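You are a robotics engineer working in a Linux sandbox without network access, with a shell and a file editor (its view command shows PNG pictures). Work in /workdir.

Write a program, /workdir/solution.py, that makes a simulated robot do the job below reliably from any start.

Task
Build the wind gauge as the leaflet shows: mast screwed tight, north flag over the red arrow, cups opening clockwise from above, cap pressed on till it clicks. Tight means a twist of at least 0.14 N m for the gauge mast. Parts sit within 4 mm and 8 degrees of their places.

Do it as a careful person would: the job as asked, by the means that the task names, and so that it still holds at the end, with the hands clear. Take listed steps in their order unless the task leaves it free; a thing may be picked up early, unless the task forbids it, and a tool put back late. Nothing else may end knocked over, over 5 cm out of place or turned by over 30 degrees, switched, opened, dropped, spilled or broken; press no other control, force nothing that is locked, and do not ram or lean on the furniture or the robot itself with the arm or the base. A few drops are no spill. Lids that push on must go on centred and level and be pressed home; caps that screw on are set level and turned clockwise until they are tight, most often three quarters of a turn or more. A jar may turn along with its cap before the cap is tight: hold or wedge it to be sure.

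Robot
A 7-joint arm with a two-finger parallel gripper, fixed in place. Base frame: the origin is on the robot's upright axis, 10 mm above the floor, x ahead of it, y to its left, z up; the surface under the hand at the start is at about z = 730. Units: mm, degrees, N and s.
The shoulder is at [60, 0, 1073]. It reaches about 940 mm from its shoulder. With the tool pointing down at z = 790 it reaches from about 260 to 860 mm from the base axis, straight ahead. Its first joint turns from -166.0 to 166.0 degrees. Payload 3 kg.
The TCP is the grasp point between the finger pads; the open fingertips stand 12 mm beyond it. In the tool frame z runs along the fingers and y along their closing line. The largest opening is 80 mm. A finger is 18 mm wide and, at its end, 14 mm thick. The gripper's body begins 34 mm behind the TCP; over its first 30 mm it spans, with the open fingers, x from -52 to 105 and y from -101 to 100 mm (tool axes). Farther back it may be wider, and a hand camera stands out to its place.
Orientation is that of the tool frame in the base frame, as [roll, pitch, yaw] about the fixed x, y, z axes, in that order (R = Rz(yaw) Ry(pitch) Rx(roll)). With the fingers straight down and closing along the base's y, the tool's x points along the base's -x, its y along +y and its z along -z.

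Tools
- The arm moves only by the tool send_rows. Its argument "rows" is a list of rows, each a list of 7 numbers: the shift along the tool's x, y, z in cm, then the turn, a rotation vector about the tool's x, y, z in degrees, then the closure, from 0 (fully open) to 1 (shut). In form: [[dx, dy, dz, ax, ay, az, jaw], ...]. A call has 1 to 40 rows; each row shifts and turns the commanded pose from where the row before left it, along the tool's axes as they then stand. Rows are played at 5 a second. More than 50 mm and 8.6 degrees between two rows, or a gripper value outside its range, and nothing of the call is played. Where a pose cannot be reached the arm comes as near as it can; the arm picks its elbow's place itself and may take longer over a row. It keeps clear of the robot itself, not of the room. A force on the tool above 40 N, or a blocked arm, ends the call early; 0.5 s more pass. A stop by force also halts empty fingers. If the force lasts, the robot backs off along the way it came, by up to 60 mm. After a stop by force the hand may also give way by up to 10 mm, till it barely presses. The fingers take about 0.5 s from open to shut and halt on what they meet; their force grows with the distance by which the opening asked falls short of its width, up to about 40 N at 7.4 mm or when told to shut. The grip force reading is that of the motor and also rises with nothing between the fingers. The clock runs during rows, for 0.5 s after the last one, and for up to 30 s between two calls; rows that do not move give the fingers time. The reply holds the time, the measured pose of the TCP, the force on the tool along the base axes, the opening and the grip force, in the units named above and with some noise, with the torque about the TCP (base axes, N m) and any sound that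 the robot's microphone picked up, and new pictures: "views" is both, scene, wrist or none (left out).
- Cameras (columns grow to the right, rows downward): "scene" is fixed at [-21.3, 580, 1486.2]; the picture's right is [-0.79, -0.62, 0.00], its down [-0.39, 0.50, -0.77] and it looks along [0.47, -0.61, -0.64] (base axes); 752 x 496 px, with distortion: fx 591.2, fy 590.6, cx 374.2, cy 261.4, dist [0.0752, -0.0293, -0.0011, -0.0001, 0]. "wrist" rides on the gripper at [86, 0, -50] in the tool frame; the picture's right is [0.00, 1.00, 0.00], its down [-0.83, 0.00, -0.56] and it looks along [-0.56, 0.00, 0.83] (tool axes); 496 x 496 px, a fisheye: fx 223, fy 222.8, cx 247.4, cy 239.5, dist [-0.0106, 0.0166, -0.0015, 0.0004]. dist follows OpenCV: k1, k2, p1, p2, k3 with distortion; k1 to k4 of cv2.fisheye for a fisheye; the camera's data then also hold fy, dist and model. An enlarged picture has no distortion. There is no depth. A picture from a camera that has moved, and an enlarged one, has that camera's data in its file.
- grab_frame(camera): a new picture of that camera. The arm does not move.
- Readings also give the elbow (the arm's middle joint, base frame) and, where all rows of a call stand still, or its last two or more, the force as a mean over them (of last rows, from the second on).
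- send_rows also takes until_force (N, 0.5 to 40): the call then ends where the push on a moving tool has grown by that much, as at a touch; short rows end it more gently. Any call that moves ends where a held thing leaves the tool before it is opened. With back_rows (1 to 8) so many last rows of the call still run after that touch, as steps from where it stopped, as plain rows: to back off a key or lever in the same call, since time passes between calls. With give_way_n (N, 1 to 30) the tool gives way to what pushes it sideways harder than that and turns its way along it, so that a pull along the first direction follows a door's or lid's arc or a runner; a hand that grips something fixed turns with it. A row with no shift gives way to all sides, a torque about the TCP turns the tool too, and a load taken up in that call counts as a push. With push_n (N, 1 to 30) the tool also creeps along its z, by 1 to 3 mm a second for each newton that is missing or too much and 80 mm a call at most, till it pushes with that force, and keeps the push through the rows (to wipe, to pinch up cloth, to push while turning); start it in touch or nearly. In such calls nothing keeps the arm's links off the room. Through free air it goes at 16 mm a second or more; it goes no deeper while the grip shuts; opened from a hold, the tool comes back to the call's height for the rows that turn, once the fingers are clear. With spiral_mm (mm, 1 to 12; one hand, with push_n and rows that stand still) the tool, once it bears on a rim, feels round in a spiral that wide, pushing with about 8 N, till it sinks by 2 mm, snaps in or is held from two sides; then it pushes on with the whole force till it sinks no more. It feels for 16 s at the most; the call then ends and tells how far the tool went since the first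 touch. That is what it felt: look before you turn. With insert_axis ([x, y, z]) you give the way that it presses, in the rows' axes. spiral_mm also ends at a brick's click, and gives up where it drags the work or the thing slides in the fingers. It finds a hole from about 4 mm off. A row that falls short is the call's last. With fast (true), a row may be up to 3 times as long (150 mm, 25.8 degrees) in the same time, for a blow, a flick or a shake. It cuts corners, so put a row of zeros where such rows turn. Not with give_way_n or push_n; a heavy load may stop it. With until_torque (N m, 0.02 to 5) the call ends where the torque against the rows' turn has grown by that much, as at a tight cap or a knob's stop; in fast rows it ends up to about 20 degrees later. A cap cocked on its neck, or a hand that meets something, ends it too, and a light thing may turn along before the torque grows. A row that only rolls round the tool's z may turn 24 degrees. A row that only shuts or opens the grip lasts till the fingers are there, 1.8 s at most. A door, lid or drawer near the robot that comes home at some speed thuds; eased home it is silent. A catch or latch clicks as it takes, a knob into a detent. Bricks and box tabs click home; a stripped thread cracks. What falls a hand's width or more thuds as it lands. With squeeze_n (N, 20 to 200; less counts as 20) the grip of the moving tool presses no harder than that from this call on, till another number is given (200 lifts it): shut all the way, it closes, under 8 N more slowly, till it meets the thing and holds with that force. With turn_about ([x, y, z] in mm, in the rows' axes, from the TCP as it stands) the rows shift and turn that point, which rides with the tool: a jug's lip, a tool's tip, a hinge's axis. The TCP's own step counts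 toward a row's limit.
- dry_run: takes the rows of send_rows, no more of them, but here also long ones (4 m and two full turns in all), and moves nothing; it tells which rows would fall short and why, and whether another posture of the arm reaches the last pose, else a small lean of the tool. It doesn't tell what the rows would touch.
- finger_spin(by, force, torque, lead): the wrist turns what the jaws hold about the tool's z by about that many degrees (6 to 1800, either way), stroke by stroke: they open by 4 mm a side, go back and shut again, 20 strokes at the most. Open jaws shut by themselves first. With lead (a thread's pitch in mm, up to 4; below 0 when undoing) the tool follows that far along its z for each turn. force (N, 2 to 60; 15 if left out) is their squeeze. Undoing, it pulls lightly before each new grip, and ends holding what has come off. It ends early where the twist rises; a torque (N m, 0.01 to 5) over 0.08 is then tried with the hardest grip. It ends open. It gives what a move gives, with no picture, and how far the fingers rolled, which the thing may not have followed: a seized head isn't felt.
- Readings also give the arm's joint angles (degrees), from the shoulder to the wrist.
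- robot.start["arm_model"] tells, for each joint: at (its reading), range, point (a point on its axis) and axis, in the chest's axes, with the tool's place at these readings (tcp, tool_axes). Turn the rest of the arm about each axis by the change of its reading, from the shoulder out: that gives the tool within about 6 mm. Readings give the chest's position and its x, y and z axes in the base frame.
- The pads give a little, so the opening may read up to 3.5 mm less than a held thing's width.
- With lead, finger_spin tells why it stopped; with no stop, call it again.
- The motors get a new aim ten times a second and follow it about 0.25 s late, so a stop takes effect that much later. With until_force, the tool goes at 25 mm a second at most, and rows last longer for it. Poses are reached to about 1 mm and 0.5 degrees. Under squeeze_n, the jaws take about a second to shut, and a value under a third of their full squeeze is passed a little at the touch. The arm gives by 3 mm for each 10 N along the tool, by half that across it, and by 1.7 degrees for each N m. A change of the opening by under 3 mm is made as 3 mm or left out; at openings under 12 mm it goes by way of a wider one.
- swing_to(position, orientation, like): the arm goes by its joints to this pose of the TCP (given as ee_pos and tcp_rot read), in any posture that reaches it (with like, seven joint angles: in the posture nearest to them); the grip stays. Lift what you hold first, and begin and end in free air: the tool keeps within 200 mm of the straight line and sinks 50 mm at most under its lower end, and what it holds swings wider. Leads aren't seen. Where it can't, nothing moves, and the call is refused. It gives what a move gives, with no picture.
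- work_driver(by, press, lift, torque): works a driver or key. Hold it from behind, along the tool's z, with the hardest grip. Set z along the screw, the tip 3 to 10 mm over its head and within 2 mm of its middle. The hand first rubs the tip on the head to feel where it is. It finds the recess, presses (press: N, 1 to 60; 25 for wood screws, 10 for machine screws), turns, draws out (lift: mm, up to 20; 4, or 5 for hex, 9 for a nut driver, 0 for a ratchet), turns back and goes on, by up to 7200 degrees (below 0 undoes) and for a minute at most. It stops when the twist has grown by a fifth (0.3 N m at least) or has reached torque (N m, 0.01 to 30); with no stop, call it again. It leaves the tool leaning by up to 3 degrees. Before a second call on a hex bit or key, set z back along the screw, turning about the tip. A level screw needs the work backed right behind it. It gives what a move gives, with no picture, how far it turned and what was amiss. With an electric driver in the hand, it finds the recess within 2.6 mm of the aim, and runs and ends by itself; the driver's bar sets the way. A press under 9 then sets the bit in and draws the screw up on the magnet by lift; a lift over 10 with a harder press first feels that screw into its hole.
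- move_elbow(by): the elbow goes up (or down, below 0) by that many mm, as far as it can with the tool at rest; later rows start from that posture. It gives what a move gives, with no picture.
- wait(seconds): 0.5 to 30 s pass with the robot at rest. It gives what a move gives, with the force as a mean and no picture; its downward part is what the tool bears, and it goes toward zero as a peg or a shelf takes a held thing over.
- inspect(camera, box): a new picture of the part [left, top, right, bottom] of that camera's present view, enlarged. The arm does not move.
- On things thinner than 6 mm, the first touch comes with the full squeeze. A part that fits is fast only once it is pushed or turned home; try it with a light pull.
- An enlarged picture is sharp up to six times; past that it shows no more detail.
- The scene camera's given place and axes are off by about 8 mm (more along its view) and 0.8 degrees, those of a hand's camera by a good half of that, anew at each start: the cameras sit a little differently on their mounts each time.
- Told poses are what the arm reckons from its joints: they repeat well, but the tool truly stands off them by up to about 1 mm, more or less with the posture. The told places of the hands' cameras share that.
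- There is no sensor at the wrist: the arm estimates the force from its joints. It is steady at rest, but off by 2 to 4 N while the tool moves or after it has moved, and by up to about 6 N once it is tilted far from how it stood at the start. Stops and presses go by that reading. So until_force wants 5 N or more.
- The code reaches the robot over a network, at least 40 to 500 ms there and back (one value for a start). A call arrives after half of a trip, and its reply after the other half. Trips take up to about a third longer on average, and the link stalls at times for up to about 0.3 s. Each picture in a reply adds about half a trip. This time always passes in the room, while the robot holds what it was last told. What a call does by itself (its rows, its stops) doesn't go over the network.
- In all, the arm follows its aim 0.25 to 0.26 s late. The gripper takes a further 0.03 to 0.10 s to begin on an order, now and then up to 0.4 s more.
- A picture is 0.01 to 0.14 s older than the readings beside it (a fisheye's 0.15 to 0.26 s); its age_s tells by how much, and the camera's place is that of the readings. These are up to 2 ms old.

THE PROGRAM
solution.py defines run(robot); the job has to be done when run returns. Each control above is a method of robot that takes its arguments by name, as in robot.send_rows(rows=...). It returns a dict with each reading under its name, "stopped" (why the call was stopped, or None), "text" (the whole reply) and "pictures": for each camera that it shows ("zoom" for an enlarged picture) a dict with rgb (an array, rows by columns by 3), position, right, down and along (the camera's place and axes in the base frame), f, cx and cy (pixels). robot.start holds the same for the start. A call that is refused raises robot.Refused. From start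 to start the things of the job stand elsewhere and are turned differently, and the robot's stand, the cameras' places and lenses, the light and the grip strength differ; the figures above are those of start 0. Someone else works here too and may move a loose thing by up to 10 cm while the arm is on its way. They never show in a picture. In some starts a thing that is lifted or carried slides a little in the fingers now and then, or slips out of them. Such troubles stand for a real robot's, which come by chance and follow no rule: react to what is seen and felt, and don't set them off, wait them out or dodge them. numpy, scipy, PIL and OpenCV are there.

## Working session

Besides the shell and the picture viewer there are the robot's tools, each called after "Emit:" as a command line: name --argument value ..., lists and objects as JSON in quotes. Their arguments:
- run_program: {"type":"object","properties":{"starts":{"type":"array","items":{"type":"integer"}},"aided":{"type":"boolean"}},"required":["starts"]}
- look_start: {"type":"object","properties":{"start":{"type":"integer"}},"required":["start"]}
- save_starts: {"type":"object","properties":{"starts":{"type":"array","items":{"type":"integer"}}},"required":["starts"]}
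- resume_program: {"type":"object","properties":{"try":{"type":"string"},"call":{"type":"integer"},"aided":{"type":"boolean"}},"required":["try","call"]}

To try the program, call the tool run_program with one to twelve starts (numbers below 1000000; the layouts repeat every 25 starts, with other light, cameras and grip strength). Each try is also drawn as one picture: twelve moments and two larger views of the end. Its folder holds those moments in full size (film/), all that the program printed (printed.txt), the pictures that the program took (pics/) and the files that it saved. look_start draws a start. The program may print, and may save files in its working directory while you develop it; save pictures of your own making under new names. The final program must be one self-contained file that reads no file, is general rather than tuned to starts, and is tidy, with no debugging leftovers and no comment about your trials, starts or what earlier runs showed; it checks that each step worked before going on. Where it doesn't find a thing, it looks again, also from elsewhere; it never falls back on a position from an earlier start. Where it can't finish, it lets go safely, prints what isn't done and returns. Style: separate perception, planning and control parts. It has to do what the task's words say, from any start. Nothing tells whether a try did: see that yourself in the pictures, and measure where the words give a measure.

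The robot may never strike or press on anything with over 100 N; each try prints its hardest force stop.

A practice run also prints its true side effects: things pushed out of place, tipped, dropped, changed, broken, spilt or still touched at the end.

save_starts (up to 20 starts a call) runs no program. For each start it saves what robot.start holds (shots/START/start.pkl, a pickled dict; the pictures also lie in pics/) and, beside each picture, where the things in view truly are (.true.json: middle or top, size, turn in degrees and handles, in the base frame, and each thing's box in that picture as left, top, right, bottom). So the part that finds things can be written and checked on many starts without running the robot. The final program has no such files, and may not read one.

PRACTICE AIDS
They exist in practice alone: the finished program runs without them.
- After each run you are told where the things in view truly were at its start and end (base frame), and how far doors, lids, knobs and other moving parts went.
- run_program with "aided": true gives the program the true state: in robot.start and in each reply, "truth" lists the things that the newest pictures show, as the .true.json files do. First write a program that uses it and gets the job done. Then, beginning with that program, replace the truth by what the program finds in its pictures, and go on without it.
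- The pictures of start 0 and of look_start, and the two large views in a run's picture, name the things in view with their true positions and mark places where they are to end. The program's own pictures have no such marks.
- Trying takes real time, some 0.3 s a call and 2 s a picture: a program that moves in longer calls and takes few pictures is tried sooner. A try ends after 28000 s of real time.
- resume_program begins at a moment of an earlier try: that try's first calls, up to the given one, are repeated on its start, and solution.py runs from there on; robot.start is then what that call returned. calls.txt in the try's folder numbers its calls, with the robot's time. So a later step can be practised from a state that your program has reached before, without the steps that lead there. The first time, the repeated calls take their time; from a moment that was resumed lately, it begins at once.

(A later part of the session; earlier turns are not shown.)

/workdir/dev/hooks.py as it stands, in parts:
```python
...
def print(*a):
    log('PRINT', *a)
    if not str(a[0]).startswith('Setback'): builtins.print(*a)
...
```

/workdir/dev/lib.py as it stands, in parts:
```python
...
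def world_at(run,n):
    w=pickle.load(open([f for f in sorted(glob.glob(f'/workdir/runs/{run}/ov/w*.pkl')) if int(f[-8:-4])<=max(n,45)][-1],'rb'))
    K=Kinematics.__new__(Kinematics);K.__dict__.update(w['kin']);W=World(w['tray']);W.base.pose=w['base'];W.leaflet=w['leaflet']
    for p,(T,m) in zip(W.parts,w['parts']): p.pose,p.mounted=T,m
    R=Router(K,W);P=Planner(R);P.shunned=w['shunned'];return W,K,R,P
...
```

Emit:
run_program --starts '[25,26,27,28,32,33,36,38,39,42,45,48]'

```text
start 25: the program ran to its end; ended at 2877 s after 1405 calls; force stops 0; side effects: none; picture: runs/025_start25/film.png
truly, at the start (base frame, mm): compass cross middle [588.0, 295.0, 747.0], turned -108.0 degrees; north flag middle [653.0, -422.0, 745.0], turned -90.0 degrees; east flag middle [704.0, -104.0, 750.0], turned -85.0 degrees; south flag middle [537.0, -363.0, 745.0], turned -87.0 degrees; west flag middle [728.0, -368.0, 766.0], turned -110.0 degrees; brass bearing middle [497.0, 101.0, 745.0], turned -166.0 degrees; vane boom middle [395.0, 215.0, 749.0], turned -27.0 degrees; spacer sleeve middle [503.0, -13.0, 769.0], turned -120.0 degrees; three-armed rotor middle [618.0, 81.0, 749.0], turned -85.0 degrees; vane tail middle [469.0, -340.0, 772.0], turned -85.0 degrees; vane pointer middle [478.0, -452.0, 768.0], turned -85.0 degrees; wind cup middle [689.0, -247.0, 751.0], turned -176.0 degrees; wind cup middle [520.0, -483.0, 751.0], turned -73.0 degrees; wind cup middle [761.0, -466.0, 755.0], turned -81.0 degrees; gauge mast middle [453.0, -208.0, 822.0], turned -85.0 degrees; mast cap middle [396.0, 73.0, 750.0], turned -127.0 degrees
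truly, at the end (base frame, mm): compass cross middle [594.0, -99.0, 797.0], turned -85.0 degrees; north flag middle [601.0, -173.0, 817.0], turned 94.0 degrees; east flag middle [519.0, -106.0, 817.0], turned -174.0 degrees; south flag middle [586.0, -24.0, 817.0], turned 96.0 degrees; west flag middle [668.0, -92.0, 817.0], turned 5.0 degrees; brass bearing middle [594.0, -99.0, 857.0], turned 89.0 degrees; vane boom middle [591.0, -78.0, 878.0], turned 154.0 degrees; spacer sleeve middle [600.0, 205.0, 769.0], turned -121.0 degrees; three-armed rotor middle [617.0, 81.0, 749.0], turned -85.0 degrees; vane tail middle [469.0, -340.0, 772.0], turned -85.0 degrees; vane pointer middle [477.0, -452.0, 768.0], turned -85.0 degrees; wind cup middle [498.0, 237.0, 751.0], turned 0.0 degrees; wind cup middle [519.0, -484.0, 751.0], turned -73.0 degrees; wind cup middle [762.0, -467.0, 752.0], turned -78.0 degrees; gauge mast middle [594.0, -99.0, 886.0], turned -102.0 degrees; mast cap middle [396.0, 73.0, 750.0], turned -127.0 degrees
Not done: vane boom, vane pointer, vane tail, spacer sleeve, three-armed rotor, wind cup, wind cup, wind cup, mast cap.

start 26: the program ran to its end; ended at 2381 s after 1382 calls; force stops 0; side effects: none; picture: runs/025_start26/film.png
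truly, at the start (base frame, mm): compass cross middle [212.0, 746.0, 763.0], turned -106.0 degrees; north flag middle [677.0, 130.0, 762.0], turned 19.0 degrees; east flag middle [418.0, 373.0, 762.0], turned -155.0 degrees; south flag middle [584.0, 35.0, 762.0], turned -127.0 degrees; west flag middle [625.0, 170.0, 762.0], turned -71.0 degrees; brass bearing middle [339.0, 375.0, 761.0], turned -106.0 degrees; vane boom middle [167.0, 580.0, 765.0], turned -48.0 degrees; spacer sleeve middle [313.0, 425.0, 785.0], turned 19.0 degrees; three-armed rotor middle [393.0, 602.0, 765.0], turned -48.0 degrees; vane tail middle [530.0, 177.0, 788.0], turned -48.0 degrees; vane pointer middle [605.0, 93.0, 785.0], turned -48.0 degrees; wind cup middle [652.0, 382.0, 767.0], turned 48.0 degrees; wind cup middle [702.0, 208.0, 767.0], turned -67.0 degrees; wind cup middle [808.0, 205.0, 767.0], turned -4.0 degrees; gauge mast middle [437.0, 272.0, 838.0], turned -48.0 degrees; mast cap middle [399.0, 259.0, 766.0], turned -119.0 degrees
truly, at the end (base frame, mm): compass cross middle [482.0, 445.0, 813.0], turned 131.0 degrees; north flag middle [531.0, 388.0, 834.0], turned 131.0 degrees; east flag middle [425.0, 396.0, 834.0], turned 41.0 degrees; south flag middle [433.0, 502.0, 834.0], turned -49.0 degrees; west flag middle [539.0, 494.0, 834.0], turned 40.0 degrees; vane boom middle [482.0, 446.0, 887.0], turned -50.0 degrees; spacer sleeve middle [482.0, 446.0, 925.0], turned -163.0 degrees; three-armed rotor middle [465.0, 449.0, 963.0], turned 78.0 degrees; vane tail middle [538.0, 378.0, 910.0], turned -50.0 degrees; vane pointer middle [430.0, 507.0, 907.0], turned 131.0 degrees; wind cup middle [505.0, 379.0, 995.0], turned -72.0 degrees; wind cup middle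 [526.0, 499.0, 996.0], turned 48.0 degrees; wind cup middle [413.0, 457.0, 996.0], turned 168.0 degrees; gauge mast middle [482.0, 445.0, 902.0], turned 32.0 degrees; mast cap middle [482.0, 445.0, 985.0], turned 16.0 degrees; wind gauge base middle [482.0, 445.0, 793.0], turned -49.0 degrees
The wind gauge is built.

start 27: the program ran to its end; ended at 2957 s after 1779 calls; force stops 1, the hardest at 40 N; side effects: none; picture: runs/025_start27/film.png
truly, at the start (base frame, mm): compass cross middle [152.0, 759.0, 762.0], turned -22.0 degrees; north flag middle [868.0, 338.0, 765.0], turned 140.0 degrees; east flag middle [569.0, 422.0, 760.0], turned -128.0 degrees; south flag middle [780.0, 285.0, 760.0], turned 145.0 degrees; west flag middle [645.0, 278.0, 760.0], turned -178.0 degrees; brass bearing middle [299.0, 437.0, 760.0], turned -147.0 degrees; vane boom middle [142.0, 599.0, 764.0], turned -39.0 degrees; spacer sleeve middle [504.0, 619.0, 784.0], turned -150.0 degrees; three-armed rotor middle [362.0, 656.0, 764.0], turned -39.0 degrees; vane tail middle [565.0, 258.0, 787.0], turned -39.0 degrees; vane pointer middle [652.0, 188.0, 783.0], turned -39.0 degrees; wind cup middle [476.0, 275.0, 766.0], turned 54.0 degrees; wind cup middle [698.0, 411.0, 766.0], turned 163.0 degrees; wind cup middle [801.0, 173.0, 757.0], turned 139.0 degrees; gauge mast middle [458.0, 338.0, 837.0], turned -39.0 degrees; mast cap middle [395.0, 356.0, 765.0], turned 175.0 degrees
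truly, at the end (base frame, mm): compass cross middle [480.0, 535.0, 812.0], turned 39.0 degrees; north flag middle [527.0, 477.0, 832.0], turned -51.0 degrees; east flag middle [422.0, 488.0, 832.0], turned 39.0 degrees; south flag middle [432.0, 593.0, 832.0], turned -51.0 degrees; west flag middle [538.0, 583.0, 832.0], turned -141.0 degrees; brass bearing middle [480.0, 535.0, 872.0], turned 104.0 degrees; vane boom middle [481.0, 535.0, 886.0], turned 133.0 degrees; spacer sleeve middle [481.0, 535.0, 924.0], turned 91.0 degrees; three-armed rotor middle [464.0, 533.0, 962.0], turned 97.0 degrees; vane tail middle [540.0, 470.0, 908.0], turned -47.0 degrees; vane pointer middle [426.0, 594.0, 905.0], turned 133.0 degrees; wind cup middle [524.0, 480.0, 994.0], turned -53.0 degrees; wind cup middle [411.0, 526.0, 994.0], turned -173.0 degrees; wind cup middle [505.0, 601.0, 994.0], turned 67.0 degrees; gauge mast middle [480.0, 535.0, 901.0], turned 64.0 degrees; mast cap middle [480.0, 535.0, 983.0], turned -161.0 degrees
The wind gauge is built.

start 28: the program ran to its end; ended at 2379 s after 1369 calls; force stops 0; side effects: none; picture: runs/025_start28/film.png
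truly, at the start (base frame, mm): compass cross middle [274.0, 810.0, 764.0], turned -104.0 degrees; north flag middle [679.0, 209.0, 762.0], turned -82.0 degrees; east flag middle [711.0, 543.0, 753.0], turned -56.0 degrees; south flag middle [709.0, 329.0, 762.0], turned 135.0 degrees; west flag middle [609.0, 207.0, 762.0], turned -131.0 degrees; brass bearing middle [295.0, 469.0, 762.0], turned -23.0 degrees; vane boom middle [175.0, 636.0, 766.0], turned -57.0 degrees; spacer sleeve middle [464.0, 422.0, 786.0], turned 35.0 degrees; three-armed rotor middle [430.0, 673.0, 766.0], turned -48.0 degrees; vane tail middle [564.0, 247.0, 788.0], turned -48.0 degrees; vane pointer middle [639.0, 163.0, 785.0], turned -48.0 degrees; wind cup middle [389.0, 440.0, 768.0], turned 167.0 degrees; wind cup middle [581.0, 143.0, 768.0], turned -27.0 degrees; wind cup middle [842.0, 271.0, 772.0], turned 177.0 degrees; gauge mast middle [472.0, 343.0, 839.0], turned -48.0 degrees; mast cap middle [247.0, 541.0, 767.0], turned -25.0 degrees
truly, at the end (base frame, mm): compass cross middle [518.0, 517.0, 814.0], turned 40.0 degrees; north flag middle [566.0, 460.0, 834.0], turned 130.0 degrees; east flag middle [461.0, 469.0, 834.0], turned -140.0 degrees; south flag middle [469.0, 575.0, 834.0], turned 130.0 degrees; west flag middle [575.0, 566.0, 834.0], turned 40.0 degrees; vane boom middle [518.0, 517.0, 888.0], turned -48.0 degrees; spacer sleeve middle [518.0, 518.0, 926.0], turned 28.0 degrees; three-armed rotor middle [522.0, 501.0, 964.0], turned -164.0 degrees; vane tail middle [576.0, 452.0, 910.0], turned -48.0 degrees; vane pointer middle [464.0, 577.0, 907.0], turned 132.0 degrees; wind cup middle [449.0, 533.0, 996.0], turned 166.0 degrees; wind cup middle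 [538.0, 451.0, 996.0], turned -75.0 degrees; wind cup middle [565.0, 569.0, 996.0], turned 46.0 degrees; gauge mast middle [518.0, 517.0, 903.0], turned -27.0 degrees; mast cap middle [518.0, 517.0, 985.0], turned -68.0 degrees; wind gauge base middle [518.0, 517.0, 794.0], turned -49.0 degrees
The wind gauge is built.

start 32: the program ran to its end; ended at 2214 s after 1313 calls; force stops 0; side effects: none; picture: runs/025_start32/film.png
truly, at the start (base frame, mm): compass cross middle [382.0, 661.0, 752.0], turned -6.0 degrees; north flag middle [947.0, 116.0, 771.0], turned -35.0 degrees; east flag middle [525.0, 268.0, 751.0], turned 14.0 degrees; south flag middle [583.0, 73.0, 750.0], turned -46.0 degrees; west flag middle [804.0, 241.0, 751.0], turned -37.0 degrees; brass bearing middle [379.0, 375.0, 750.0], turned -13.0 degrees; vane boom middle [225.0, 580.0, 754.0], turned 120.0 degrees; spacer sleeve middle [624.0, 285.0, 774.0], turned 74.0 degrees; three-armed rotor middle [506.0, 543.0, 754.0], turned -51.0 degrees; vane tail middle [621.0, 111.0, 777.0], turned -51.0 degrees; vane pointer middle [692.0, 24.0, 774.0], turned -51.0 degrees; wind cup middle [816.0, 337.0, 753.0], turned -58.0 degrees; wind cup middle [666.0, -18.0, 756.0], turned -77.0 degrees; wind cup middle [898.0, 76.0, 756.0], turned -74.0 degrees; gauge mast middle [533.0, 211.0, 827.0], turned -51.0 degrees; mast cap middle [452.0, 256.0, 755.0], turned 52.0 degrees
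truly, at the end (base frame, mm): compass cross middle [585.0, 381.0, 802.0], turned -53.0 degrees; north flag middle [630.0, 321.0, 823.0], turned -53.0 degrees; east flag middle [525.0, 336.0, 823.0], turned 37.0 degrees; south flag middle [541.0, 441.0, 823.0], turned 127.0 degrees; west flag middle [645.0, 426.0, 823.0], turned -143.0 degrees; brass bearing middle [585.0, 381.0, 862.0], turned 2.0 degrees; vane boom middle [585.0, 381.0, 876.0], turned 128.0 degrees; spacer sleeve middle [585.0, 381.0, 914.0], turned 140.0 degrees; three-armed rotor middle [589.0, 364.0, 952.0], turned -168.0 degrees; vane tail middle [640.0, 312.0, 899.0], turned -52.0 degrees; vane pointer middle [536.0, 445.0, 896.0], turned 128.0 degrees; wind cup middle [637.0, 428.0, 984.0], turned 41.0 degrees; wind cup middle [518.0, 400.0, 984.0], turned 161.0 degrees; wind cup middle [601.0, 312.0, 984.0], turned -78.0 degrees; gauge mast middle [585.0, 381.0, 891.0], turned 65.0 degrees; mast cap middle [585.0, 381.0, 974.0], turned 57.0 degrees
The wind gauge is built.

start 33: the program ran to its end; ended at 2224 s after 1226 calls; force stops 0; side effects: none; picture: runs/025_start33/film.png
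truly, at the start (base frame, mm): compass cross middle [166.0, 715.0, 748.0], turned 154.0 degrees; north flag middle [678.0, 234.0, 747.0], turned -176.0 degrees; east flag middle [544.0, 497.0, 768.0], turned 88.0 degrees; south flag middle [616.0, 280.0, 747.0], turned 50.0 degrees; west flag middle [704.0, 108.0, 745.0], turned 46.0 degrees; brass bearing middle [306.0, 347.0, 746.0], turned 23.0 degrees; vane boom middle [68.0, 621.0, 750.0], turned 136.0 degrees; spacer sleeve middle [514.0, 591.0, 761.0], turned 119.0 degrees; three-armed rotor middle [340.0, 604.0, 750.0], turned -45.0 degrees; vane tail middle [499.0, 187.0, 773.0], turned -45.0 degrees; vane pointer middle [579.0, 107.0, 770.0], turned -45.0 degrees; wind cup middle [575.0, 325.0, 752.0], turned -44.0 degrees; wind cup middle [722.0, 45.0, 743.0], turned -99.0 degrees; wind cup middle [724.0, 177.0, 752.0], turned -175.0 degrees; gauge mast middle [402.0, 277.0, 824.0], turned -45.0 degrees; mast cap middle [242.0, 442.0, 751.0], turned 30.0 degrees
truly, at the end (base frame, mm): compass cross middle [441.0, 457.0, 798.0], turned -138.0 degrees; north flag middle [491.0, 401.0, 819.0], turned 132.0 degrees; south flag middle [391.0, 513.0, 819.0], turned 132.0 degrees; vane boom middle [440.0, 457.0, 872.0], turned 133.0 degrees; spacer sleeve middle [271.0, 596.0, 749.0], turned 103.0 degrees; three-armed rotor middle [119.0, 531.0, 750.0], turned -90.0 degrees; vane pointer middle [191.0, 461.0, 747.0], turned 0.0 degrees; wind cup middle [106.0, 687.0, 752.0], turned -11.0 degrees; wind cup middle [602.0, 51.0, 752.0], turned 0.0 degrees; wind cup middle [246.0, 404.0, 752.0], turned 150.0 degrees; gauge mast middle [440.0, 457.0, 888.0], turned -69.0 degrees; mast cap middle [517.0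, 136.0, 751.0], turned 24.0 degrees; wind gauge base middle [440.0, 457.0, 778.0], turned -47.0 degrees; wind gauge board middle [406.0, 422.0, 748.0], turned -45.0 degrees; checked dish towel middle [343.0, 962.0, 753.0], its own corners [[443.0, 862.0, 733.0], [336.0, 902.0, 733.0], [313.0, 1062.0, 733.0], [401.0, 1013.0, 734.0]], 20% lying open; wind gauge leaflet middle [642.0, 678.0, 865.0], turned -40.0 degrees
Not done: vane pointer, vane tail, spacer sleeve, three-armed rotor, wind cup, wind cup, wind cup, mast cap.

start 36: the program ran to its end; ended at 2008 s after 1254 calls; force stops 0; side effects: none; picture: runs/025_start36/film.png
truly, at the start (base frame, mm): compass cross middle [190.0, 634.0, 762.0], turned 140.0 degrees; north flag middle [660.0, -17.0, 760.0], turned 152.0 degrees; east flag middle [537.0, 515.0, 772.0], turned 136.0 degrees; south flag middle [677.0, 72.0, 760.0], turned 19.0 degrees; west flag middle [607.0, 111.0, 760.0], turned 24.0 degrees; brass bearing middle [334.0, 296.0, 760.0], turned 60.0 degrees; vane boom middle [112.0, 476.0, 764.0], turned 131.0 degrees; spacer sleeve middle [387.0, 349.0, 784.0], turned 146.0 degrees; three-armed rotor middle [335.0, 484.0, 764.0], turned 150.0 degrees; vane tail middle [547.0, 120.0, 786.0], turned -44.0 degrees; vane pointer middle [627.0, 42.0, 783.0], turned -44.0 degrees; wind cup middle [649.0, 302.0, 796.0], turned -44.0 degrees; wind cup middle [512.0, 69.0, 766.0], turned 9.0 degrees; wind cup middle [778.0, 100.0, 766.0], turned -55.0 degrees; gauge mast middle [448.0, 209.0, 837.0], turned -44.0 degrees; mast cap middle [383.0, 275.0, 765.0], turned 68.0 degrees
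truly, at the end (base frame, mm): compass cross middle [481.0, 386.0, 812.0], turned 45.0 degrees; north flag middle [534.0, 333.0, 832.0], turned -45.0 degrees; east flag middle [428.0, 333.0, 832.0], turned -135.0 degrees; south flag middle [429.0, 439.0, 832.0], turned -45.0 degrees; west flag middle [534.0, 439.0, 832.0], turned 45.0 degrees; brass bearing middle [481.0, 386.0, 872.0], turned -73.0 degrees; vane boom middle [481.0, 386.0, 886.0], turned -43.0 degrees; spacer sleeve middle [481.0, 386.0, 924.0], turned 7.0 degrees; three-armed rotor middle [464.0, 389.0, 962.0], turned 78.0 degrees; vane tail middle [546.0, 326.0, 908.0], turned -43.0 degrees; vane pointer middle [423.0, 441.0, 905.0], turned 137.0 degrees; wind cup middle [525.0, 440.0, 994.0], turned 48.0 degrees; wind cup middle [504.0, 320.0, 994.0], turned -72.0 degrees; wind cup middle [412.0, 399.0, 994.0], turned 169.0 degrees; gauge mast middle [481.0, 386.0, 901.0], turned 121.0 degrees; mast cap middle [481.0, 386.0, 983.0], turned 52.0 degrees
The wind gauge is built.

start 38: the program ran to its end; ended at 2972 s after 1839 calls; force stops 0; side effects: none; picture: runs/025_start38/film.png
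truly, at the start (base frame, mm): compass cross middle [129.0, 672.0, 753.0], turned 140.0 degrees; north flag middle [827.0, 284.0, 745.0], turned 120.0 degrees; east flag middle [269.0, 393.0, 751.0], turned 13.0 degrees; south flag middle [744.0, 257.0, 751.0], turned -145.0 degrees; west flag middle [594.0, 42.0, 751.0], turned 171.0 degrees; brass bearing middle [378.0, 215.0, 751.0], turned 141.0 degrees; vane boom middle [41.0, 570.0, 755.0], turned 147.0 degrees; spacer sleeve middle [436.0, 561.0, 775.0], turned -146.0 degrees; three-armed rotor middle [312.0, 584.0, 755.0], turned -43.0 degrees; vane tail middle [489.0, 173.0, 777.0], turned -43.0 degrees; vane pointer middle [571.0, 97.0, 774.0], turned -43.0 degrees; wind cup middle [498.0, 223.0, 757.0], turned 73.0 degrees; wind cup middle [655.0, 78.0, 757.0], turned -33.0 degrees; wind cup middle [621.0, 164.0, 757.0], turned -44.0 degrees; gauge mast middle [388.0, 260.0, 828.0], turned -43.0 degrees; mast cap middle [287.0, 329.0, 756.0], turned 31.0 degrees
truly, at the end (base frame, mm): compass cross middle [416.0, 440.0, 803.0], turned 46.0 degrees; north flag middle [470.0, 388.0, 823.0], turned -44.0 degrees; east flag middle [364.0, 386.0, 823.0], turned 46.0 degrees; south flag middle [362.0, 492.0, 823.0], turned -44.0 degrees; west flag middle [468.0, 494.0, 823.0], turned -134.0 degrees; vane boom middle [416.0, 440.0, 877.0], turned 137.0 degrees; spacer sleeve middle [8.0, 584.0, 775.0], turned -152.0 degrees; three-armed rotor middle [119.0, 615.0, 755.0], turned -91.0 degrees; vane tail middle [163.0, 478.0, 751.0], turned -77.0 degrees; vane pointer middle [357.0, 495.0, 894.0], turned 137.0 degrees; wind cup middle [245.0, 635.0, 757.0], turned 1.0 degrees; wind cup middle [614.0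, 198.0, 787.0], turned -42.0 degrees; wind cup middle [509.0, 295.0, 787.0], turned -42.0 degrees; gauge mast middle [416.0, 440.0, 892.0], turned 121.0 degrees; mast cap middle [535.0, 182.0, 756.0], turned 80.0 degrees; wind gauge base middle [416.0, 440.0, 783.0], turned -43.0 degrees
Not done: vane tail, spacer sleeve, three-armed rotor, wind cup, wind cup, wind cup, mast cap.

start 39: the program ran to its end; ended at 2548 s after 1438 calls; force stops 0; side effects: none; picture: runs/025_start39/film.png
truly, at the start (base frame, mm): compass cross middle [184.0, 661.0, 755.0], turned 29.0 degrees; north flag middle [834.0, 104.0, 752.0], turned 101.0 degrees; east flag middle [720.0, 451.0, 744.0], turned -42.0 degrees; south flag middle [728.0, 281.0, 753.0], turned -152.0 degrees; west flag middle [799.0, 256.0, 753.0], turned 35.0 degrees; brass bearing middle [458.0, 199.0, 753.0], turned -87.0 degrees; vane boom middle [148.0, 463.0, 757.0], turned -61.0 degrees; spacer sleeve middle [479.0, 309.0, 777.0], turned 129.0 degrees; three-armed rotor middle [396.0, 549.0, 757.0], turned -38.0 degrees; vane tail middle [603.0, 153.0, 780.0], turned -38.0 degrees; vane pointer middle [690.0, 83.0, 776.0], turned -38.0 degrees; wind cup middle [694.0, 355.0, 759.0], turned -108.0 degrees; wind cup middle [811.0, 283.0, 763.0], turned 62.0 degrees; wind cup middle [911.0, 261.0, 765.0], turned 1.0 degrees; gauge mast middle [495.0, 232.0, 830.0], turned -38.0 degrees; mast cap middle [310.0, 338.0, 758.0], turned -86.0 degrees
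truly, at the end (base frame, mm): compass cross middle [512.0, 411.0, 805.0], turned -40.0 degrees; north flag middle [570.0, 363.0, 825.0], turned -40.0 degrees; east flag middle [464.0, 354.0, 825.0], turned -130.0 degrees; south flag middle [455.0, 459.0, 825.0], turned -40.0 degrees; west flag middle [560.0, 469.0, 825.0], turned -130.0 degrees; brass bearing middle [512.0, 412.0, 865.0], turned -16.0 degrees; vane boom middle [512.0, 412.0, 879.0], turned 141.0 degrees; spacer sleeve middle [512.0, 411.0, 917.0], turned -94.0 degrees; three-armed rotor middle [521.0, 426.0, 955.0], turned -32.0 degrees; vane tail middle [580.0, 357.0, 901.0], turned -39.0 degrees; vane pointer middle [449.0, 461.0, 898.0], turned 142.0 degrees; wind cup middle [441.0, 414.0, 986.0], turned 176.0 degrees; wind cup middle [546.0, 474.0, 985.0], turned 58.0 degrees; wind cup middle [912.0, 263.0, 764.0], turned 2.0 degrees; gauge mast middle [512.0, 411.0, 894.0], turned 41.0 degrees; mast cap middle [226.0, 471.0, 758.0], turned -92.0 degrees
Not done: wind cup, mast cap.

start 42: the program ran to its end; ended at 1155 s after 665 calls; force stops 0; side effects: none; picture: runs/025_start42/film.png
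truly, at the start (base frame, mm): compass cross middle [317.0, 766.0, 752.0], turned 4.0 degrees; north flag middle [669.0, 177.0, 750.0], turned 95.0 degrees; east flag middle [751.0, 559.0, 743.0], turned -48.0 degrees; south flag middle [779.0, 239.0, 750.0], turned 102.0 degrees; west flag middle [717.0, 296.0, 750.0], turned 34.0 degrees; brass bearing middle [447.0, 420.0, 750.0], turned 38.0 degrees; vane boom middle [176.0, 644.0, 754.0], turned 167.0 degrees; spacer sleeve middle [416.0, 540.0, 774.0], turned 43.0 degrees; three-armed rotor middle [459.0, 670.0, 754.0], turned -41.0 degrees; vane tail middle [645.0, 264.0, 776.0], turned -41.0 degrees; vane pointer middle [729.0, 190.0, 773.0], turned -41.0 degrees; wind cup middle [643.0, 336.0, 756.0], turned 171.0 degrees; wind cup middle [808.0, 181.0, 756.0], turned 21.0 degrees; wind cup middle [874.0, 289.0, 756.0], turned 51.0 degrees; gauge mast middle [542.0, 348.0, 827.0], turned -41.0 degrees; mast cap middle [469.0, 351.0, 755.0], turned -129.0 degrees
truly, at the end (base frame, mm): compass cross middle [566.0, 527.0, 802.0], turned 137.0 degrees; north flag middle [669.0, 177.0, 750.0], turned 95.0 degrees; east flag middle [237.0, 697.0, 750.0], turned 180.0 degrees; south flag middle [737.0, 449.0, 772.0], turned 138.0 degrees; west flag middle [277.0, 560.0, 750.0], turned 41.0 degrees; brass bearing middle [447.0, 420.0, 750.0], turned 38.0 degrees; vane boom middle [177.0, 644.0, 754.0], turned 167.0 degrees; spacer sleeve middle [416.0, 540.0, 774.0], turned 43.0 degrees; three-armed rotor middle [459.0, 670.0, 754.0], turned -41.0 degrees; vane tail middle [645.0, 264.0, 776.0], turned -41.0 degrees; vane pointer middle [729.0, 189.0, 773.0], turned -42.0 degrees; wind cup middle [643.0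, 336.0, 756.0], turned 171.0 degrees; wind cup middle [808.0, 181.0, 756.0], turned 21.0 degrees; wind cup middle [874.0, 289.0, 756.0], turned 51.0 degrees; gauge mast middle [566.0, 526.0, 891.0], turned -113.0 degrees; mast cap middle [469.0, 351.0, 755.0], turned -129.0 degrees
Not done: north flag, west flag, east flag, south flag, brass bearing, vane boom, vane pointer, vane tail, spacer sleeve, three-armed rotor, wind cup, wind cup, wind cup, mast cap.

start 45: the program ran to its end; ended at 2608 s after 1419 calls; force stops 0; side effects: none; picture: runs/025_start45/film.png
truly, at the start (base frame, mm): compass cross middle [282.0, 822.0, 760.0], turned -126.0 degrees; north flag middle [663.0, 57.0, 759.0], turned -147.0 degrees; east flag middle [584.0, 381.0, 759.0], turned 132.0 degrees; south flag middle [679.0, 162.0, 759.0], turned 20.0 degrees; west flag middle [842.0, 261.0, 759.0], turned 85.0 degrees; brass bearing middle [307.0, 468.0, 758.0], turned -164.0 degrees; vane boom middle [217.0, 597.0, 762.0], turned -154.0 degrees; spacer sleeve middle [561.0, 266.0, 782.0], turned -46.0 degrees; three-armed rotor middle [467.0, 630.0, 762.0], turned -49.0 degrees; vane tail middle [600.0, 204.0, 785.0], turned -49.0 degrees; vane pointer middle [674.0, 120.0, 782.0], turned -49.0 degrees; wind cup middle [737.0, 390.0, 766.0], turned -76.0 degrees; wind cup middle [652.0, 219.0, 764.0], turned -106.0 degrees; wind cup middle [737.0, 62.0, 764.0], turned -66.0 degrees; gauge mast middle [509.0, 300.0, 835.0], turned -49.0 degrees; mast cap middle [453.0, 360.0, 763.0], turned 73.0 degrees
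truly, at the end (base frame, mm): compass cross middle [556.0, 474.0, 810.0], turned -140.0 degrees; north flag middle [605.0, 417.0, 831.0], turned -50.0 degrees; east flag middle [499.0, 426.0, 831.0], turned 40.0 degrees; south flag middle [508.0, 531.0, 831.0], turned -50.0 degrees; west flag middle [614.0, 522.0, 831.0], turned 40.0 degrees; brass bearing middle [557.0, 474.0, 870.0], turned 64.0 degrees; vane boom middle [556.0, 474.0, 884.0], turned -48.0 degrees; spacer sleeve middle [557.0, 473.0, 922.0], turned 36.0 degrees; three-armed rotor middle [569.0, 485.0, 960.0], turned -47.0 degrees; vane tail middle [615.0, 408.0, 907.0], turned -48.0 degrees; vane pointer middle [502.0, 533.0, 904.0], turned 133.0 degrees; wind cup middle [607.0, 522.0, 992.0], turned 43.0 degrees; wind cup middle [489.0, 492.0, 992.0], turned 163.0 degrees; wind cup middle [574.0, 405.0, 992.0], turned -77.0 degrees; gauge mast middle [556.0, 474.0, 899.0], turned -130.0 degrees; mast cap middle [556.0, 474.0, 982.0], turned 106.0 degrees
The wind gauge is built.

start 48: the program ran to its end; ended at 2547 s after 1447 calls; force stops 1, the hardest at 50 N; side effects: none; picture: runs/025_start48/film.png
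truly, at the start (base frame, mm): compass cross middle [269.0, 680.0, 765.0], turned -3.0 degrees; north flag middle [681.0, -58.0, 763.0], turned 47.0 degrees; east flag middle [642.0, 313.0, 763.0], turned -41.0 degrees; south flag middle [801.0, -7.0, 763.0], turned 129.0 degrees; west flag middle [773.0, 221.0, 763.0], turned -52.0 degrees; brass bearing middle [347.0, 352.0, 763.0], turned 169.0 degrees; vane boom middle [187.0, 517.0, 767.0], turned -59.0 degrees; spacer sleeve middle [502.0, 432.0, 787.0], turned 32.0 degrees; three-armed rotor middle [430.0, 553.0, 767.0], turned 40.0 degrees; vane tail middle [619.0, 90.0, 790.0], turned -46.0 degrees; vane pointer middle [697.0, 9.0, 787.0], turned -46.0 degrees; wind cup middle [453.0, 230.0, 769.0], turned -32.0 degrees; wind cup middle [939.0, 70.0, 760.0], turned -64.0 degrees; wind cup middle [702.0, 100.0, 769.0], turned -118.0 degrees; gauge mast middle [523.0, 181.0, 840.0], turned -46.0 degrees; mast cap middle [366.0, 286.0, 768.0], turned -174.0 degrees
truly, at the end (base frame, mm): compass cross middle [561.0, 358.0, 815.0], turned -46.0 degrees; north flag middle [613.0, 304.0, 836.0], turned -47.0 degrees; east flag middle [507.0, 306.0, 836.0], turned 44.0 degrees; south flag middle [510.0, 412.0, 836.0], turned 134.0 degrees; west flag middle [616.0, 409.0, 836.0], turned 44.0 degrees; brass bearing middle [562.0, 357.0, 875.0], turned 129.0 degrees; vane boom middle [562.0, 357.0, 889.0], turned -46.0 degrees; spacer sleeve middle [561.0, 357.0, 927.0], turned 127.0 degrees; three-armed rotor middle [572.0, 370.0, 965.0], turned -39.0 degrees; vane tail middle [623.0, 294.0, 912.0], turned -46.0 degrees; vane pointer middle [506.0, 414.0, 909.0], turned 134.0 degrees; wind cup middle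 [587.0, 292.0, 997.0], turned -70.0 degrees; wind cup middle [604.0, 412.0, 997.0], turned 51.0 degrees; wind cup middle [492.0, 365.0, 997.0], turned 170.0 degrees; gauge mast middle [561.0, 358.0, 904.0], turned 174.0 degrees; mast cap middle [561.0, 358.0, 986.0], turned -162.0 degrees
The wind gauge is built.
```

```bash
cd /workdir; cat dev/lg.sh; for s in 25 33 42; do echo == $s; grep -E "PRINT|SOUND|PLAN|REFUSED" runs/025_start$s/log.txt | cut -d' ' -f1,3- | sed 's/ tcp.*//; s/PRINT Setback: /!! /; s/PLAN //' | cut -c1-100 | awk '{k=$0; sub(/^[0-9]+ /,"",k); if(k!=p) print; p=k}' | tr '\n' ';'; echo; done
```

```text
#!/bin/bash
# lg.sh run [first last]: short log
awk -v a=${2:-0} -v b=${3:-99999} '$1>=a && $1<=b' /workdir/runs/$1/log.txt | sed -E 's/stopped in row [0-9]+: the force on the tool changed.*/STOP/; s/ \/ torque.*chest axes: \[\[[^/]*\]\]//' | cut -d' ' -f1,3- | cut -c1-160
== 25
43 east flag -> park h2 c2.7 +20>+49;68 wind cup -> park h5 c4.8 +0>+0;92 compass cross -> base h0 c1.2 +0>+0;140 gauge mast -> base h3 c1.2 +0>+0;246 south flag -> compass cross h0 c5.5 -20>+79;290 south flag -> holder h1 c0.8 -5>-5;337 north flag -> compass cross h0 c4.9 +40>-59;355 REFUSED swing_to it found no way there; nothing moved [-15.8 -1.9 -2.8 137.6 122.3 24.2 -137];392 west flag -> compass cross h1 c1.5 -17>-15;411 !! a swing was stopped.;420 west flag -> compass cross h0 c3.3 +25>-56;475 spacer sleeve -> park h11 c1.1 +0>+0;500 east flag -> compass cross h0 c2.9 -20>+80;555 south flag -> compass cross h1 c0.8 -5>-5;605 brass bearing -> gauge mast h4 c2.8 +40>+40;620 !! the brass bearing has not come up with the hand.;630 brass bearing -> gauge mast h6 c2.9 +35>+37;682 vane boom -> gauge mast h1 c2.5 -25>-24;719 SOUND ['heard: thud'];752 vane boom -> gauge mast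 h1 c2.3 -25>-24;781 !! the vane boom sticks on its way down.;796 vane boom -> gauge mast h1 c2.6 -10>-9;830 !! the vane boom sticks on its way down.;845 vane boom -> gauge mast h0 c2.7 -10>-10;944 !! the vane boom is nowhere to be seen.;1404 PRINT Not done: vane boom, vane pointer, vane tail, spacer sleeve, three-armed rotor, wind cup,;
== 33
67 wind cup -> holder h6 c2.8 +55>-35;110 compass cross -> base h0 c1.2 +0>+0;158 gauge mast -> base h6 c1.2 +0>+0;267 south flag -> compass cross h0 c7.1 +40>-60;311 south flag -> holder h1 c0.8 -5>-5;357 north flag -> park h0 c7.6 +0>+0;382 north flag -> compass cross h0 c5.6 -20>+80;427 north flag -> compass cross h1 c0.8 -5>-5;477 west flag -> park h0 c5.5 +0>+16;502 west flag -> compass cross h0 c2.6 -20>+80;550 east flag -> compass cross h0 c2.7 +35>+34;606 south flag -> compass cross h1 c1.0 +0>+0;655 brass bearing -> gauge mast h7 c3.3 +35>+36;667 !! the brass bearing is no longer where it lay.;683 brass bearing -> gauge mast h6 c3.5 +40>+40;735 vane boom -> gauge mast h1 c2.6 -25>-24;789 vane pointer -> vane boom h0 c0.9 +0>+0;808 !! a swing was stopped.;838 vane tail -> holder h0 c0.7 +0>+2;904 three-armed rotor -> park h1 c1.5 +0>+0;937 spacer sleeve -> park h2 c1.2 +4>+4;998 wind cup -> park h8 c1.3 +0>+0;1031 wind cup -> park h8 c2.2 +0>+0;1063 mast cap -> park h4 c1.3 +0>+0;1094 wind cup -> park h6 c2.7 -15>-22;1124 !! the hand has no way to take the vane pointer.;1142 vane tail -> holder h0 c0.7 +0>+0;1177 vane pointer -> park h1 c3.9 +0>-2;1214 spacer sleeve -> park h5 c1.1 +0>+0;1223 !! the spacer sleeve has not come up with the hand.;1226 PRINT Not done: vane pointer, vane tail, spacer sleeve, three-armed rotor, wind cup, wind cup, ;
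== 42
49 west flag -> park R c3.8 +0>+0;73 east flag -> park R c11.0 +39>+39;84 REFUSED swing_to it found no way there; nothing moved [48 49.5 6.4 70.3 19.4 46.2 -62.2];84 REFUSED swing_to it found no way there; nothing moved [47.9 44.5 6 67.2 18 53.9 -59.1];84 REFUSED swing_to it found no way there; nothing moved [47.9 42.6 5.8 58.9 16.5 63.6 -55.7];85 REFUSED swing_to it found no way there; nothing moved [59.5 52.7 10.2 77 35.9 62.9 60.9];85 REFUSED swing_to it found no way there; nothing moved [59.1 47.8 10.3 78.2 35.6 65.9 63.3];85 REFUSED swing_to it found no way there; nothing moved [59.5 52.6 10.2 77.1 35.9 63 61];85 REFUSED swing_to it found no way there; nothing moved [47.5 47.6 7.4 69.2 18.1 49.4 -62.1];85 REFUSED swing_to it found no way there; nothing moved [47.4 44 7.1 65.2 17 56.6 -59.3];86 REFUSED swing_to it found no way there; nothing moved [59.5 52.6 10.2 77.1 35.9 63 61];87 REFUSED swing_to it found no way there; nothing moved [59.5 52.4 10.2 77.1 35.9 63.1 61];87 REFUSED swing_to it found no way there; nothing moved [47.3 47.3 7.9 62.4 17.3 56.5 -61.2];87 REFUSED swing_to it found no way there; nothing moved [47.4 46.1 7.7 54.5 16 65.2 -58.1];87 REFUSED swing_to it found no way there; nothing moved [59.1 47.5 10.2 78.3 35.6 66.1 63.4];87 REFUSED swing_to it found no way there; nothing moved [58.7 41.9 10.3 77.6 34.9 71.2 67.2];87 REFUSED swing_to it found no way there; nothing moved [59.5 52.9 10.1 76.9 36 62.8 60.8];87 REFUSED swing_to it found no way there; nothing moved [47.3 47.5 7.8 62.4 17.3 56.3 -61.3];87 REFUSED swing_to it found no way there; nothing moved [47.5 46.2 7.7 54.6 16.1 64.9 -58.2];87 REFUSED swing_to it found no way there; nothing moved [59.2 48 10.2 78.2 35.6 65.8 63.1];87 REFUSED swing_to it found no way there; nothing moved [58.8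 42.3 10.3 77.8 35 70.8 66.9];87 REFUSED swing_to it found no way there; nothing moved [59.5 52.5 10.1 77.1 36 63.1 61];87 REFUSED swing_to it found no way there; nothing moved [47.3 47.3 7.8 62.4 17.4 56.4 -61.2];87 REFUSED swing_to it found no way there; nothing moved [47.5 46.1 7.7 54.5 16.1 65.1 -58.1];87 REFUSED swing_to it found no way there; nothing moved [59.2 47.6 10.1 78.3 35.7 66.1 63.3];87 REFUSED swing_to it found no way there; nothing moved [58.8 42 10.2 77.7 35 71.2 67.1];87 !! the east flag can't be brought to its place in this grip.;100 east flag -> park h0 c1.8 +0>+0;124 compass cross -> base h5 c1.4 -5>-4;172 gauge mast -> base h6 c1.2 +0>+0;282 south flag -> park h2 c8.9 +24>+24;307 south flag -> compass cross h0 c5.8 -20>+79;350 south flag -> holder h0 c2.5 +40>+39;399 north flag -> compass cross h0 c7.2 +40>-59;412 !! the fingers met something above the north flag.;419 north flag -> compass cross h0 c9.2 +39>-60;433 !! the fingers met something above the north flag.;440 north flag -> compass cross h0 c11.1 +35>-65;453 !! the fingers met something above the north flag.;460 north flag -> compass cross h0 c13.4 +40>-59;474 !! the fingers met something above the north flag.;481 north flag -> compass cross h0 c14.8 +35>-65;494 !! the fingers met something above the north flag.;501 north flag -> compass cross h0 c17.2 +40>-59;515 !! the fingers met something above the north flag.;522 north flag -> compass cross h0 c19.2 +39>-60;536 !! the fingers met something above the north flag.;543 north flag -> compass cross h0 c20.9 +35>-65;556 !! the fingers met something above the north flag.;563 north flag -> compass cross h0 c22.9 +34>-65;578 !! the fingers met something above the north flag.;585 north flag -> compass cross h0 c25.2 +40>-60;598 !! the fingers met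 something above the north flag.;605 north flag -> compass cross h0 c27.4 +40>-60;619 !! the fingers met something above the north flag.;626 north flag -> compass cross h0 c29.1 +35>-65;639 !! the fingers met something above the north flag.;640 PRINT Not done: north flag, west flag, east flag, south flag, brass bearing, vane boom, vane poi;
```

```bash
cd /workdir && cat dev/io.sh; dev/io.sh 025_start42 399 413; dev/lg.sh 025_start42 395 413; grep -n "def show_scene\|def render" -r dev | head
```

```text
#!/bin/bash
# io.sh run first last
sed -n "$2,$3p" /workdir/runs/$1/io.txt | sed -E 's# / chest position: \[[^]]*\]##; s# / chest axes: \[\[[^/]*\]\]##; s# / elbow: \[[^]]*\]##; s# / joints allow[^/]*##; s# / torque: \[[^]]*\]##; s#joint angles#q#; s#; the commanded pose.*##'
399 inspect {'camera': 'wrist', 'box': '[194 133 300 238]'} -> 4.22 times; it has an f, cx and cy of its own
400 swing_to {'position': '[552.1 436.3 1006.3]', 'orientation': '[-159.7 10 -40.2]', 'like': '[35.8 15.2 4.5 114.3 21.1 33.6 -114]'} -> t: 809.4 / ee_pos: [551.9, 436.3, 1006.8] / tcp_rot: [-159.9, 9.8, -40.5] / force: [-1.5, -1.5, 0.1] / opening: 39.6 / gripper_force: 0.0 / q: [34.5, 15.2, 5.8, 114.3, 19.9, 33.6, -112.8]
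401 wait {'seconds': 0.5} -> t: 810.5 / ee_pos: [551.8, 436.5, 1006.8] / tcp_rot: [-159.9, 9.9, -40.0] / force: [-0.5, -1.7, -1.7] / mean force: [-0.74, -1.58, -1.54] / opening: 39.6 / gripper_force: 0.0 / q: [34.3, 15.2, 6.1, 114.2, 20.1, 33.8, -113.5]
402 inspect {'camera': 'wrist', 'box': '[172 111 321 258]'} -> 2.81 times; it has an f, cx and cy of its own
403 swing_to {'position': '[410 604.3 943.5]', 'orientation': '[-150.2 -46.6 -66.4]', 'like': '[79.7 41.9 -10.2 83.4 -47.9 74 -33.4]'} -> t: 813.4 / ee_pos: [409.6, 603.9, 943.8] / tcp_rot: [-149.9, -46.8, -66.7] / force: [-0.8, 0.5, -1.3] / opening: 39.6 / gripper_force: 0.0 / q: [79.4, 41.9, -9.8, 83.4, -48.4, 74.4, -33.1]
404 wait {'seconds': 0.5} -> t: 814.5 / ee_pos: [409.6, 603.7, 943.6] / tcp_rot: [-150.1, -46.7, -66.5] / force: [-0.9, 0.5, -1.3] / mean force: [-0.85, 0.51, -1.31] / opening: 39.6 / gripper_force: 0.1 / q: [79.4, 41.8, -9.8, 83.4, -48.3, 74.3, -33.2]
405 inspect {'camera': 'wrist', 'box': '[173 112 321 259]'} -> 2.84 times; it has an f, cx and cy of its own
406 send_rows {'rows': (1, '[0 0 0 0 0 0]'), 'squeeze_n': 200.0} -> t: 815.8 / ee_pos: [409.8, 604.3, 943.8] / tcp_rot: [-150.1, -46.7, -66.5] / force: [-1.1, 0.5, -1.3] / mean force: [-1.04, 0.46, -1.35] / opening: 43.7 / gripper_force: 0.1 / q: [79.4, 42.0, -9.8, 83.2, -48.3, 74.4, -33.3]
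407 swing_to {'position': '[595.9 392.1 1072.5]', 'orientation': '[-161.5 -34.1 -124.4]', 'like': '[47.5 45.7 -5.3 51 -23.1 111.2 -21.4]'} -> t: 817.6 / ee_pos: [595.9, 392.2, 1072.7] / tcp_rot: [-161.9, -34.1, -124.3] / force: [-1.5, 3.0, -0.7] / opening: 43.7 / gripper_force: 0.0 / q: [47.6, 45.9, -5.6, 50.7, -22.7, 111.3, -21.7]
408 swing_to {'position': '[675.3 177.7 838.1]', 'orientation': '[-180 -40 -174.6]', 'like': '[13.5 64 1.2 50.6 4.8 105 8.5]'} -> t: 819.3 / ee_pos: [675.2, 177.3, 838.0] / tcp_rot: [179.8, -40.1, -174.5] / force: [-1.3, 2.2, 0.3] / opening: 43.7 / gripper_force: 0.1 / q: [13.8, 64.0, 0.5, 50.6, 5.5, 105.1, 8.3]
409 send_rows {'rows': (10, '[-30.9 0.3 36.6 0.2 -0.1 0.1]'), 'until_force': 9} -> t: 821.9 / ee_pos: [675.2, 177.5, 789.8] / tcp_rot: [179.9, -40.0, -174.3] / force: [0.0, 0.9, 1.4] / opening: 43.7 / gripper_force: 0.1 / q: [13.9, 69.2, 0.5, 48.2, 5.2, 102.2, 7.9]
410 wait {'seconds': 0.5} -> t: 823.0 / ee_pos: [675.2, 177.5, 789.9] / tcp_rot: [179.9, -40.0, -174.3] / force: [0.1, 0.8, 1.3] / mean force: [0.07, 0.88, 1.3] / opening: 43.7 / gripper_force: 0.1 / q: [13.9, 69.2, 0.5, 48.3, 5.2, 102.2, 7.9]
411 inspect {'camera': 'wrist', 'box': '[157 234 345 418]'} -> 1.88 times; it has an f, cx and cy of its own
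412 send_rows {'rows': (5, '[-15.7 0.5 19.3 -0.1 -0 0.3]'), 'until_force': 9} -> t: 824.6 / ee_pos: [676.1, 177.7, 783.0] / tcp_rot: [179.7, -39.5, -174.2] / force: [-1.8, 1.1, 2.6] / opening: 43.7 / gripper_force: 0.1 / q: [13.9, 69.6, 0.6, 48.4, 5.2, 101.1, 7.7]/ stopped in row 4: the force on the tool changed by as much as was asked
413 send_rows {'rows': (5, '[35.6 0.2 -43.2 0 0 0]')} -> t: 826.3 / ee_pos: [674.9, 177.7, 837.6] / tcp_rot: [-179.7, -39.8, -175.1] / force: [-1.3, 2.0, -1.2] / opening: 43.7 / gripper_force: 0.0 / q: [13.8, 63.4, 0.6, 51.6, 5.3, 104.3, 8.7]
399 #49 examine north flag 0.84
399 PLAN north flag -> compass cross h0 c7.2 +40>-59 tcp[-0 11 18]
405 #50 measure compass cross 0.92 [0.3 -0.8 0.1 -0 0.1 0]
411 #51 hover north flag 0.80 [0.4 -0.1 -0.4 -0 -0.1 0]
412 PRINT Setback: the fingers met something above the north flag.
```

```bash
cd /workdir && cat > dev/wd.py <<'EOF'
exec(open('/workdir/dev/lib.py').read())
for n in sys.argv[2:]:
    W=world_at(sys.argv[1],int(n))[0]
    print(n,'; '.join('%s %s'%(p.kind.name.split()[0 if 'flag' in p.kind.name else -1],None if p.pose is None else ' '.join('%.0f'%v for v in p.middle)) for p in W.parts))
EOF
python3 dev/wd.py 025_start42 49 399; dev/lg.sh 025_start42 0 49 | cut -c1-90
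```

```text
49 cross 317 767 752; boom 176 645 753; rotor 459 671 753; mast 542 348 827; tail 645 265 775; pointer 804 133 790; cup 644 337 755; cup 876 289 749; cup 808 181 755; north 669 177 748; east 751 560 743; south 780 240 748; west 718 297 749; sleeve 416 541 772; cap 468 352 754; bearing 447 421 748
399 cross 567 528 802; boom 176 645 753; rotor 459 671 753; mast 566 527 891; tail 645 265 775; pointer 804 133 790; cup 644 337 755; cup 876 289 749; cup 808 181 755; north 669 177 750; east 236 698 750; south 738 449 772; west 274 559 751; sleeve 416 541 772; cap 468 352 754; bearing 447 421 748
19 calibrate [85.2 73 68.2 76.5 80.7] [0.6 0.5 0.8 1.2 2.2]
19 #1 base [-1.1 -2 1.8 0.2 0 0.1]
22 #2 leaflet
37 stock compass cross 0.82 [317 767 745 0 -0 4]
37 stock vane boom 0.88 [176 645 744 0 -0 167]
37 stock three-armed rotor 0.80 [448 658 744 0 0 48]
37 stock gauge mast 0.83 [542 348 744 -0 0 -37]
37 stock vane tail 0.72 [629 279 758 1 3 -42]
37 stock vane pointer 0.63 [795 120 775 -7 -4 48]
37 stock wind cup 0.70 [639 310 754 10 123 123]
37 stock wind cup 0.63 [855 306 751 89 42 40]
37 stock wind cup 0.48 [843 148 752 48 -95 -95]
37 stock north flag 0.66 [656 176 750 73 81 68]
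37 stock east flag 0.76 [741 552 743 44 96 101]
37 stock south flag 0.76 [767 237 751 70 86 72]
37 stock west flag 0.78 [711 308 751 97 30 25]
37 stock spacer sleeve 0.71 [416 541 743 0 -0 -48]
37 stock mast cap 0.85 [468 352 744 0 0 -6]
37 stock brass bearing 0.69 [447 421 743 -0 0 -1]
37 #3 stock
43 #4 examine wind cup 0.55
49 #5 examine west flag 0.86
49 PLAN west flag -> park R c3.8 +0>+0 tcp[1.1 7.1 13.1]
```

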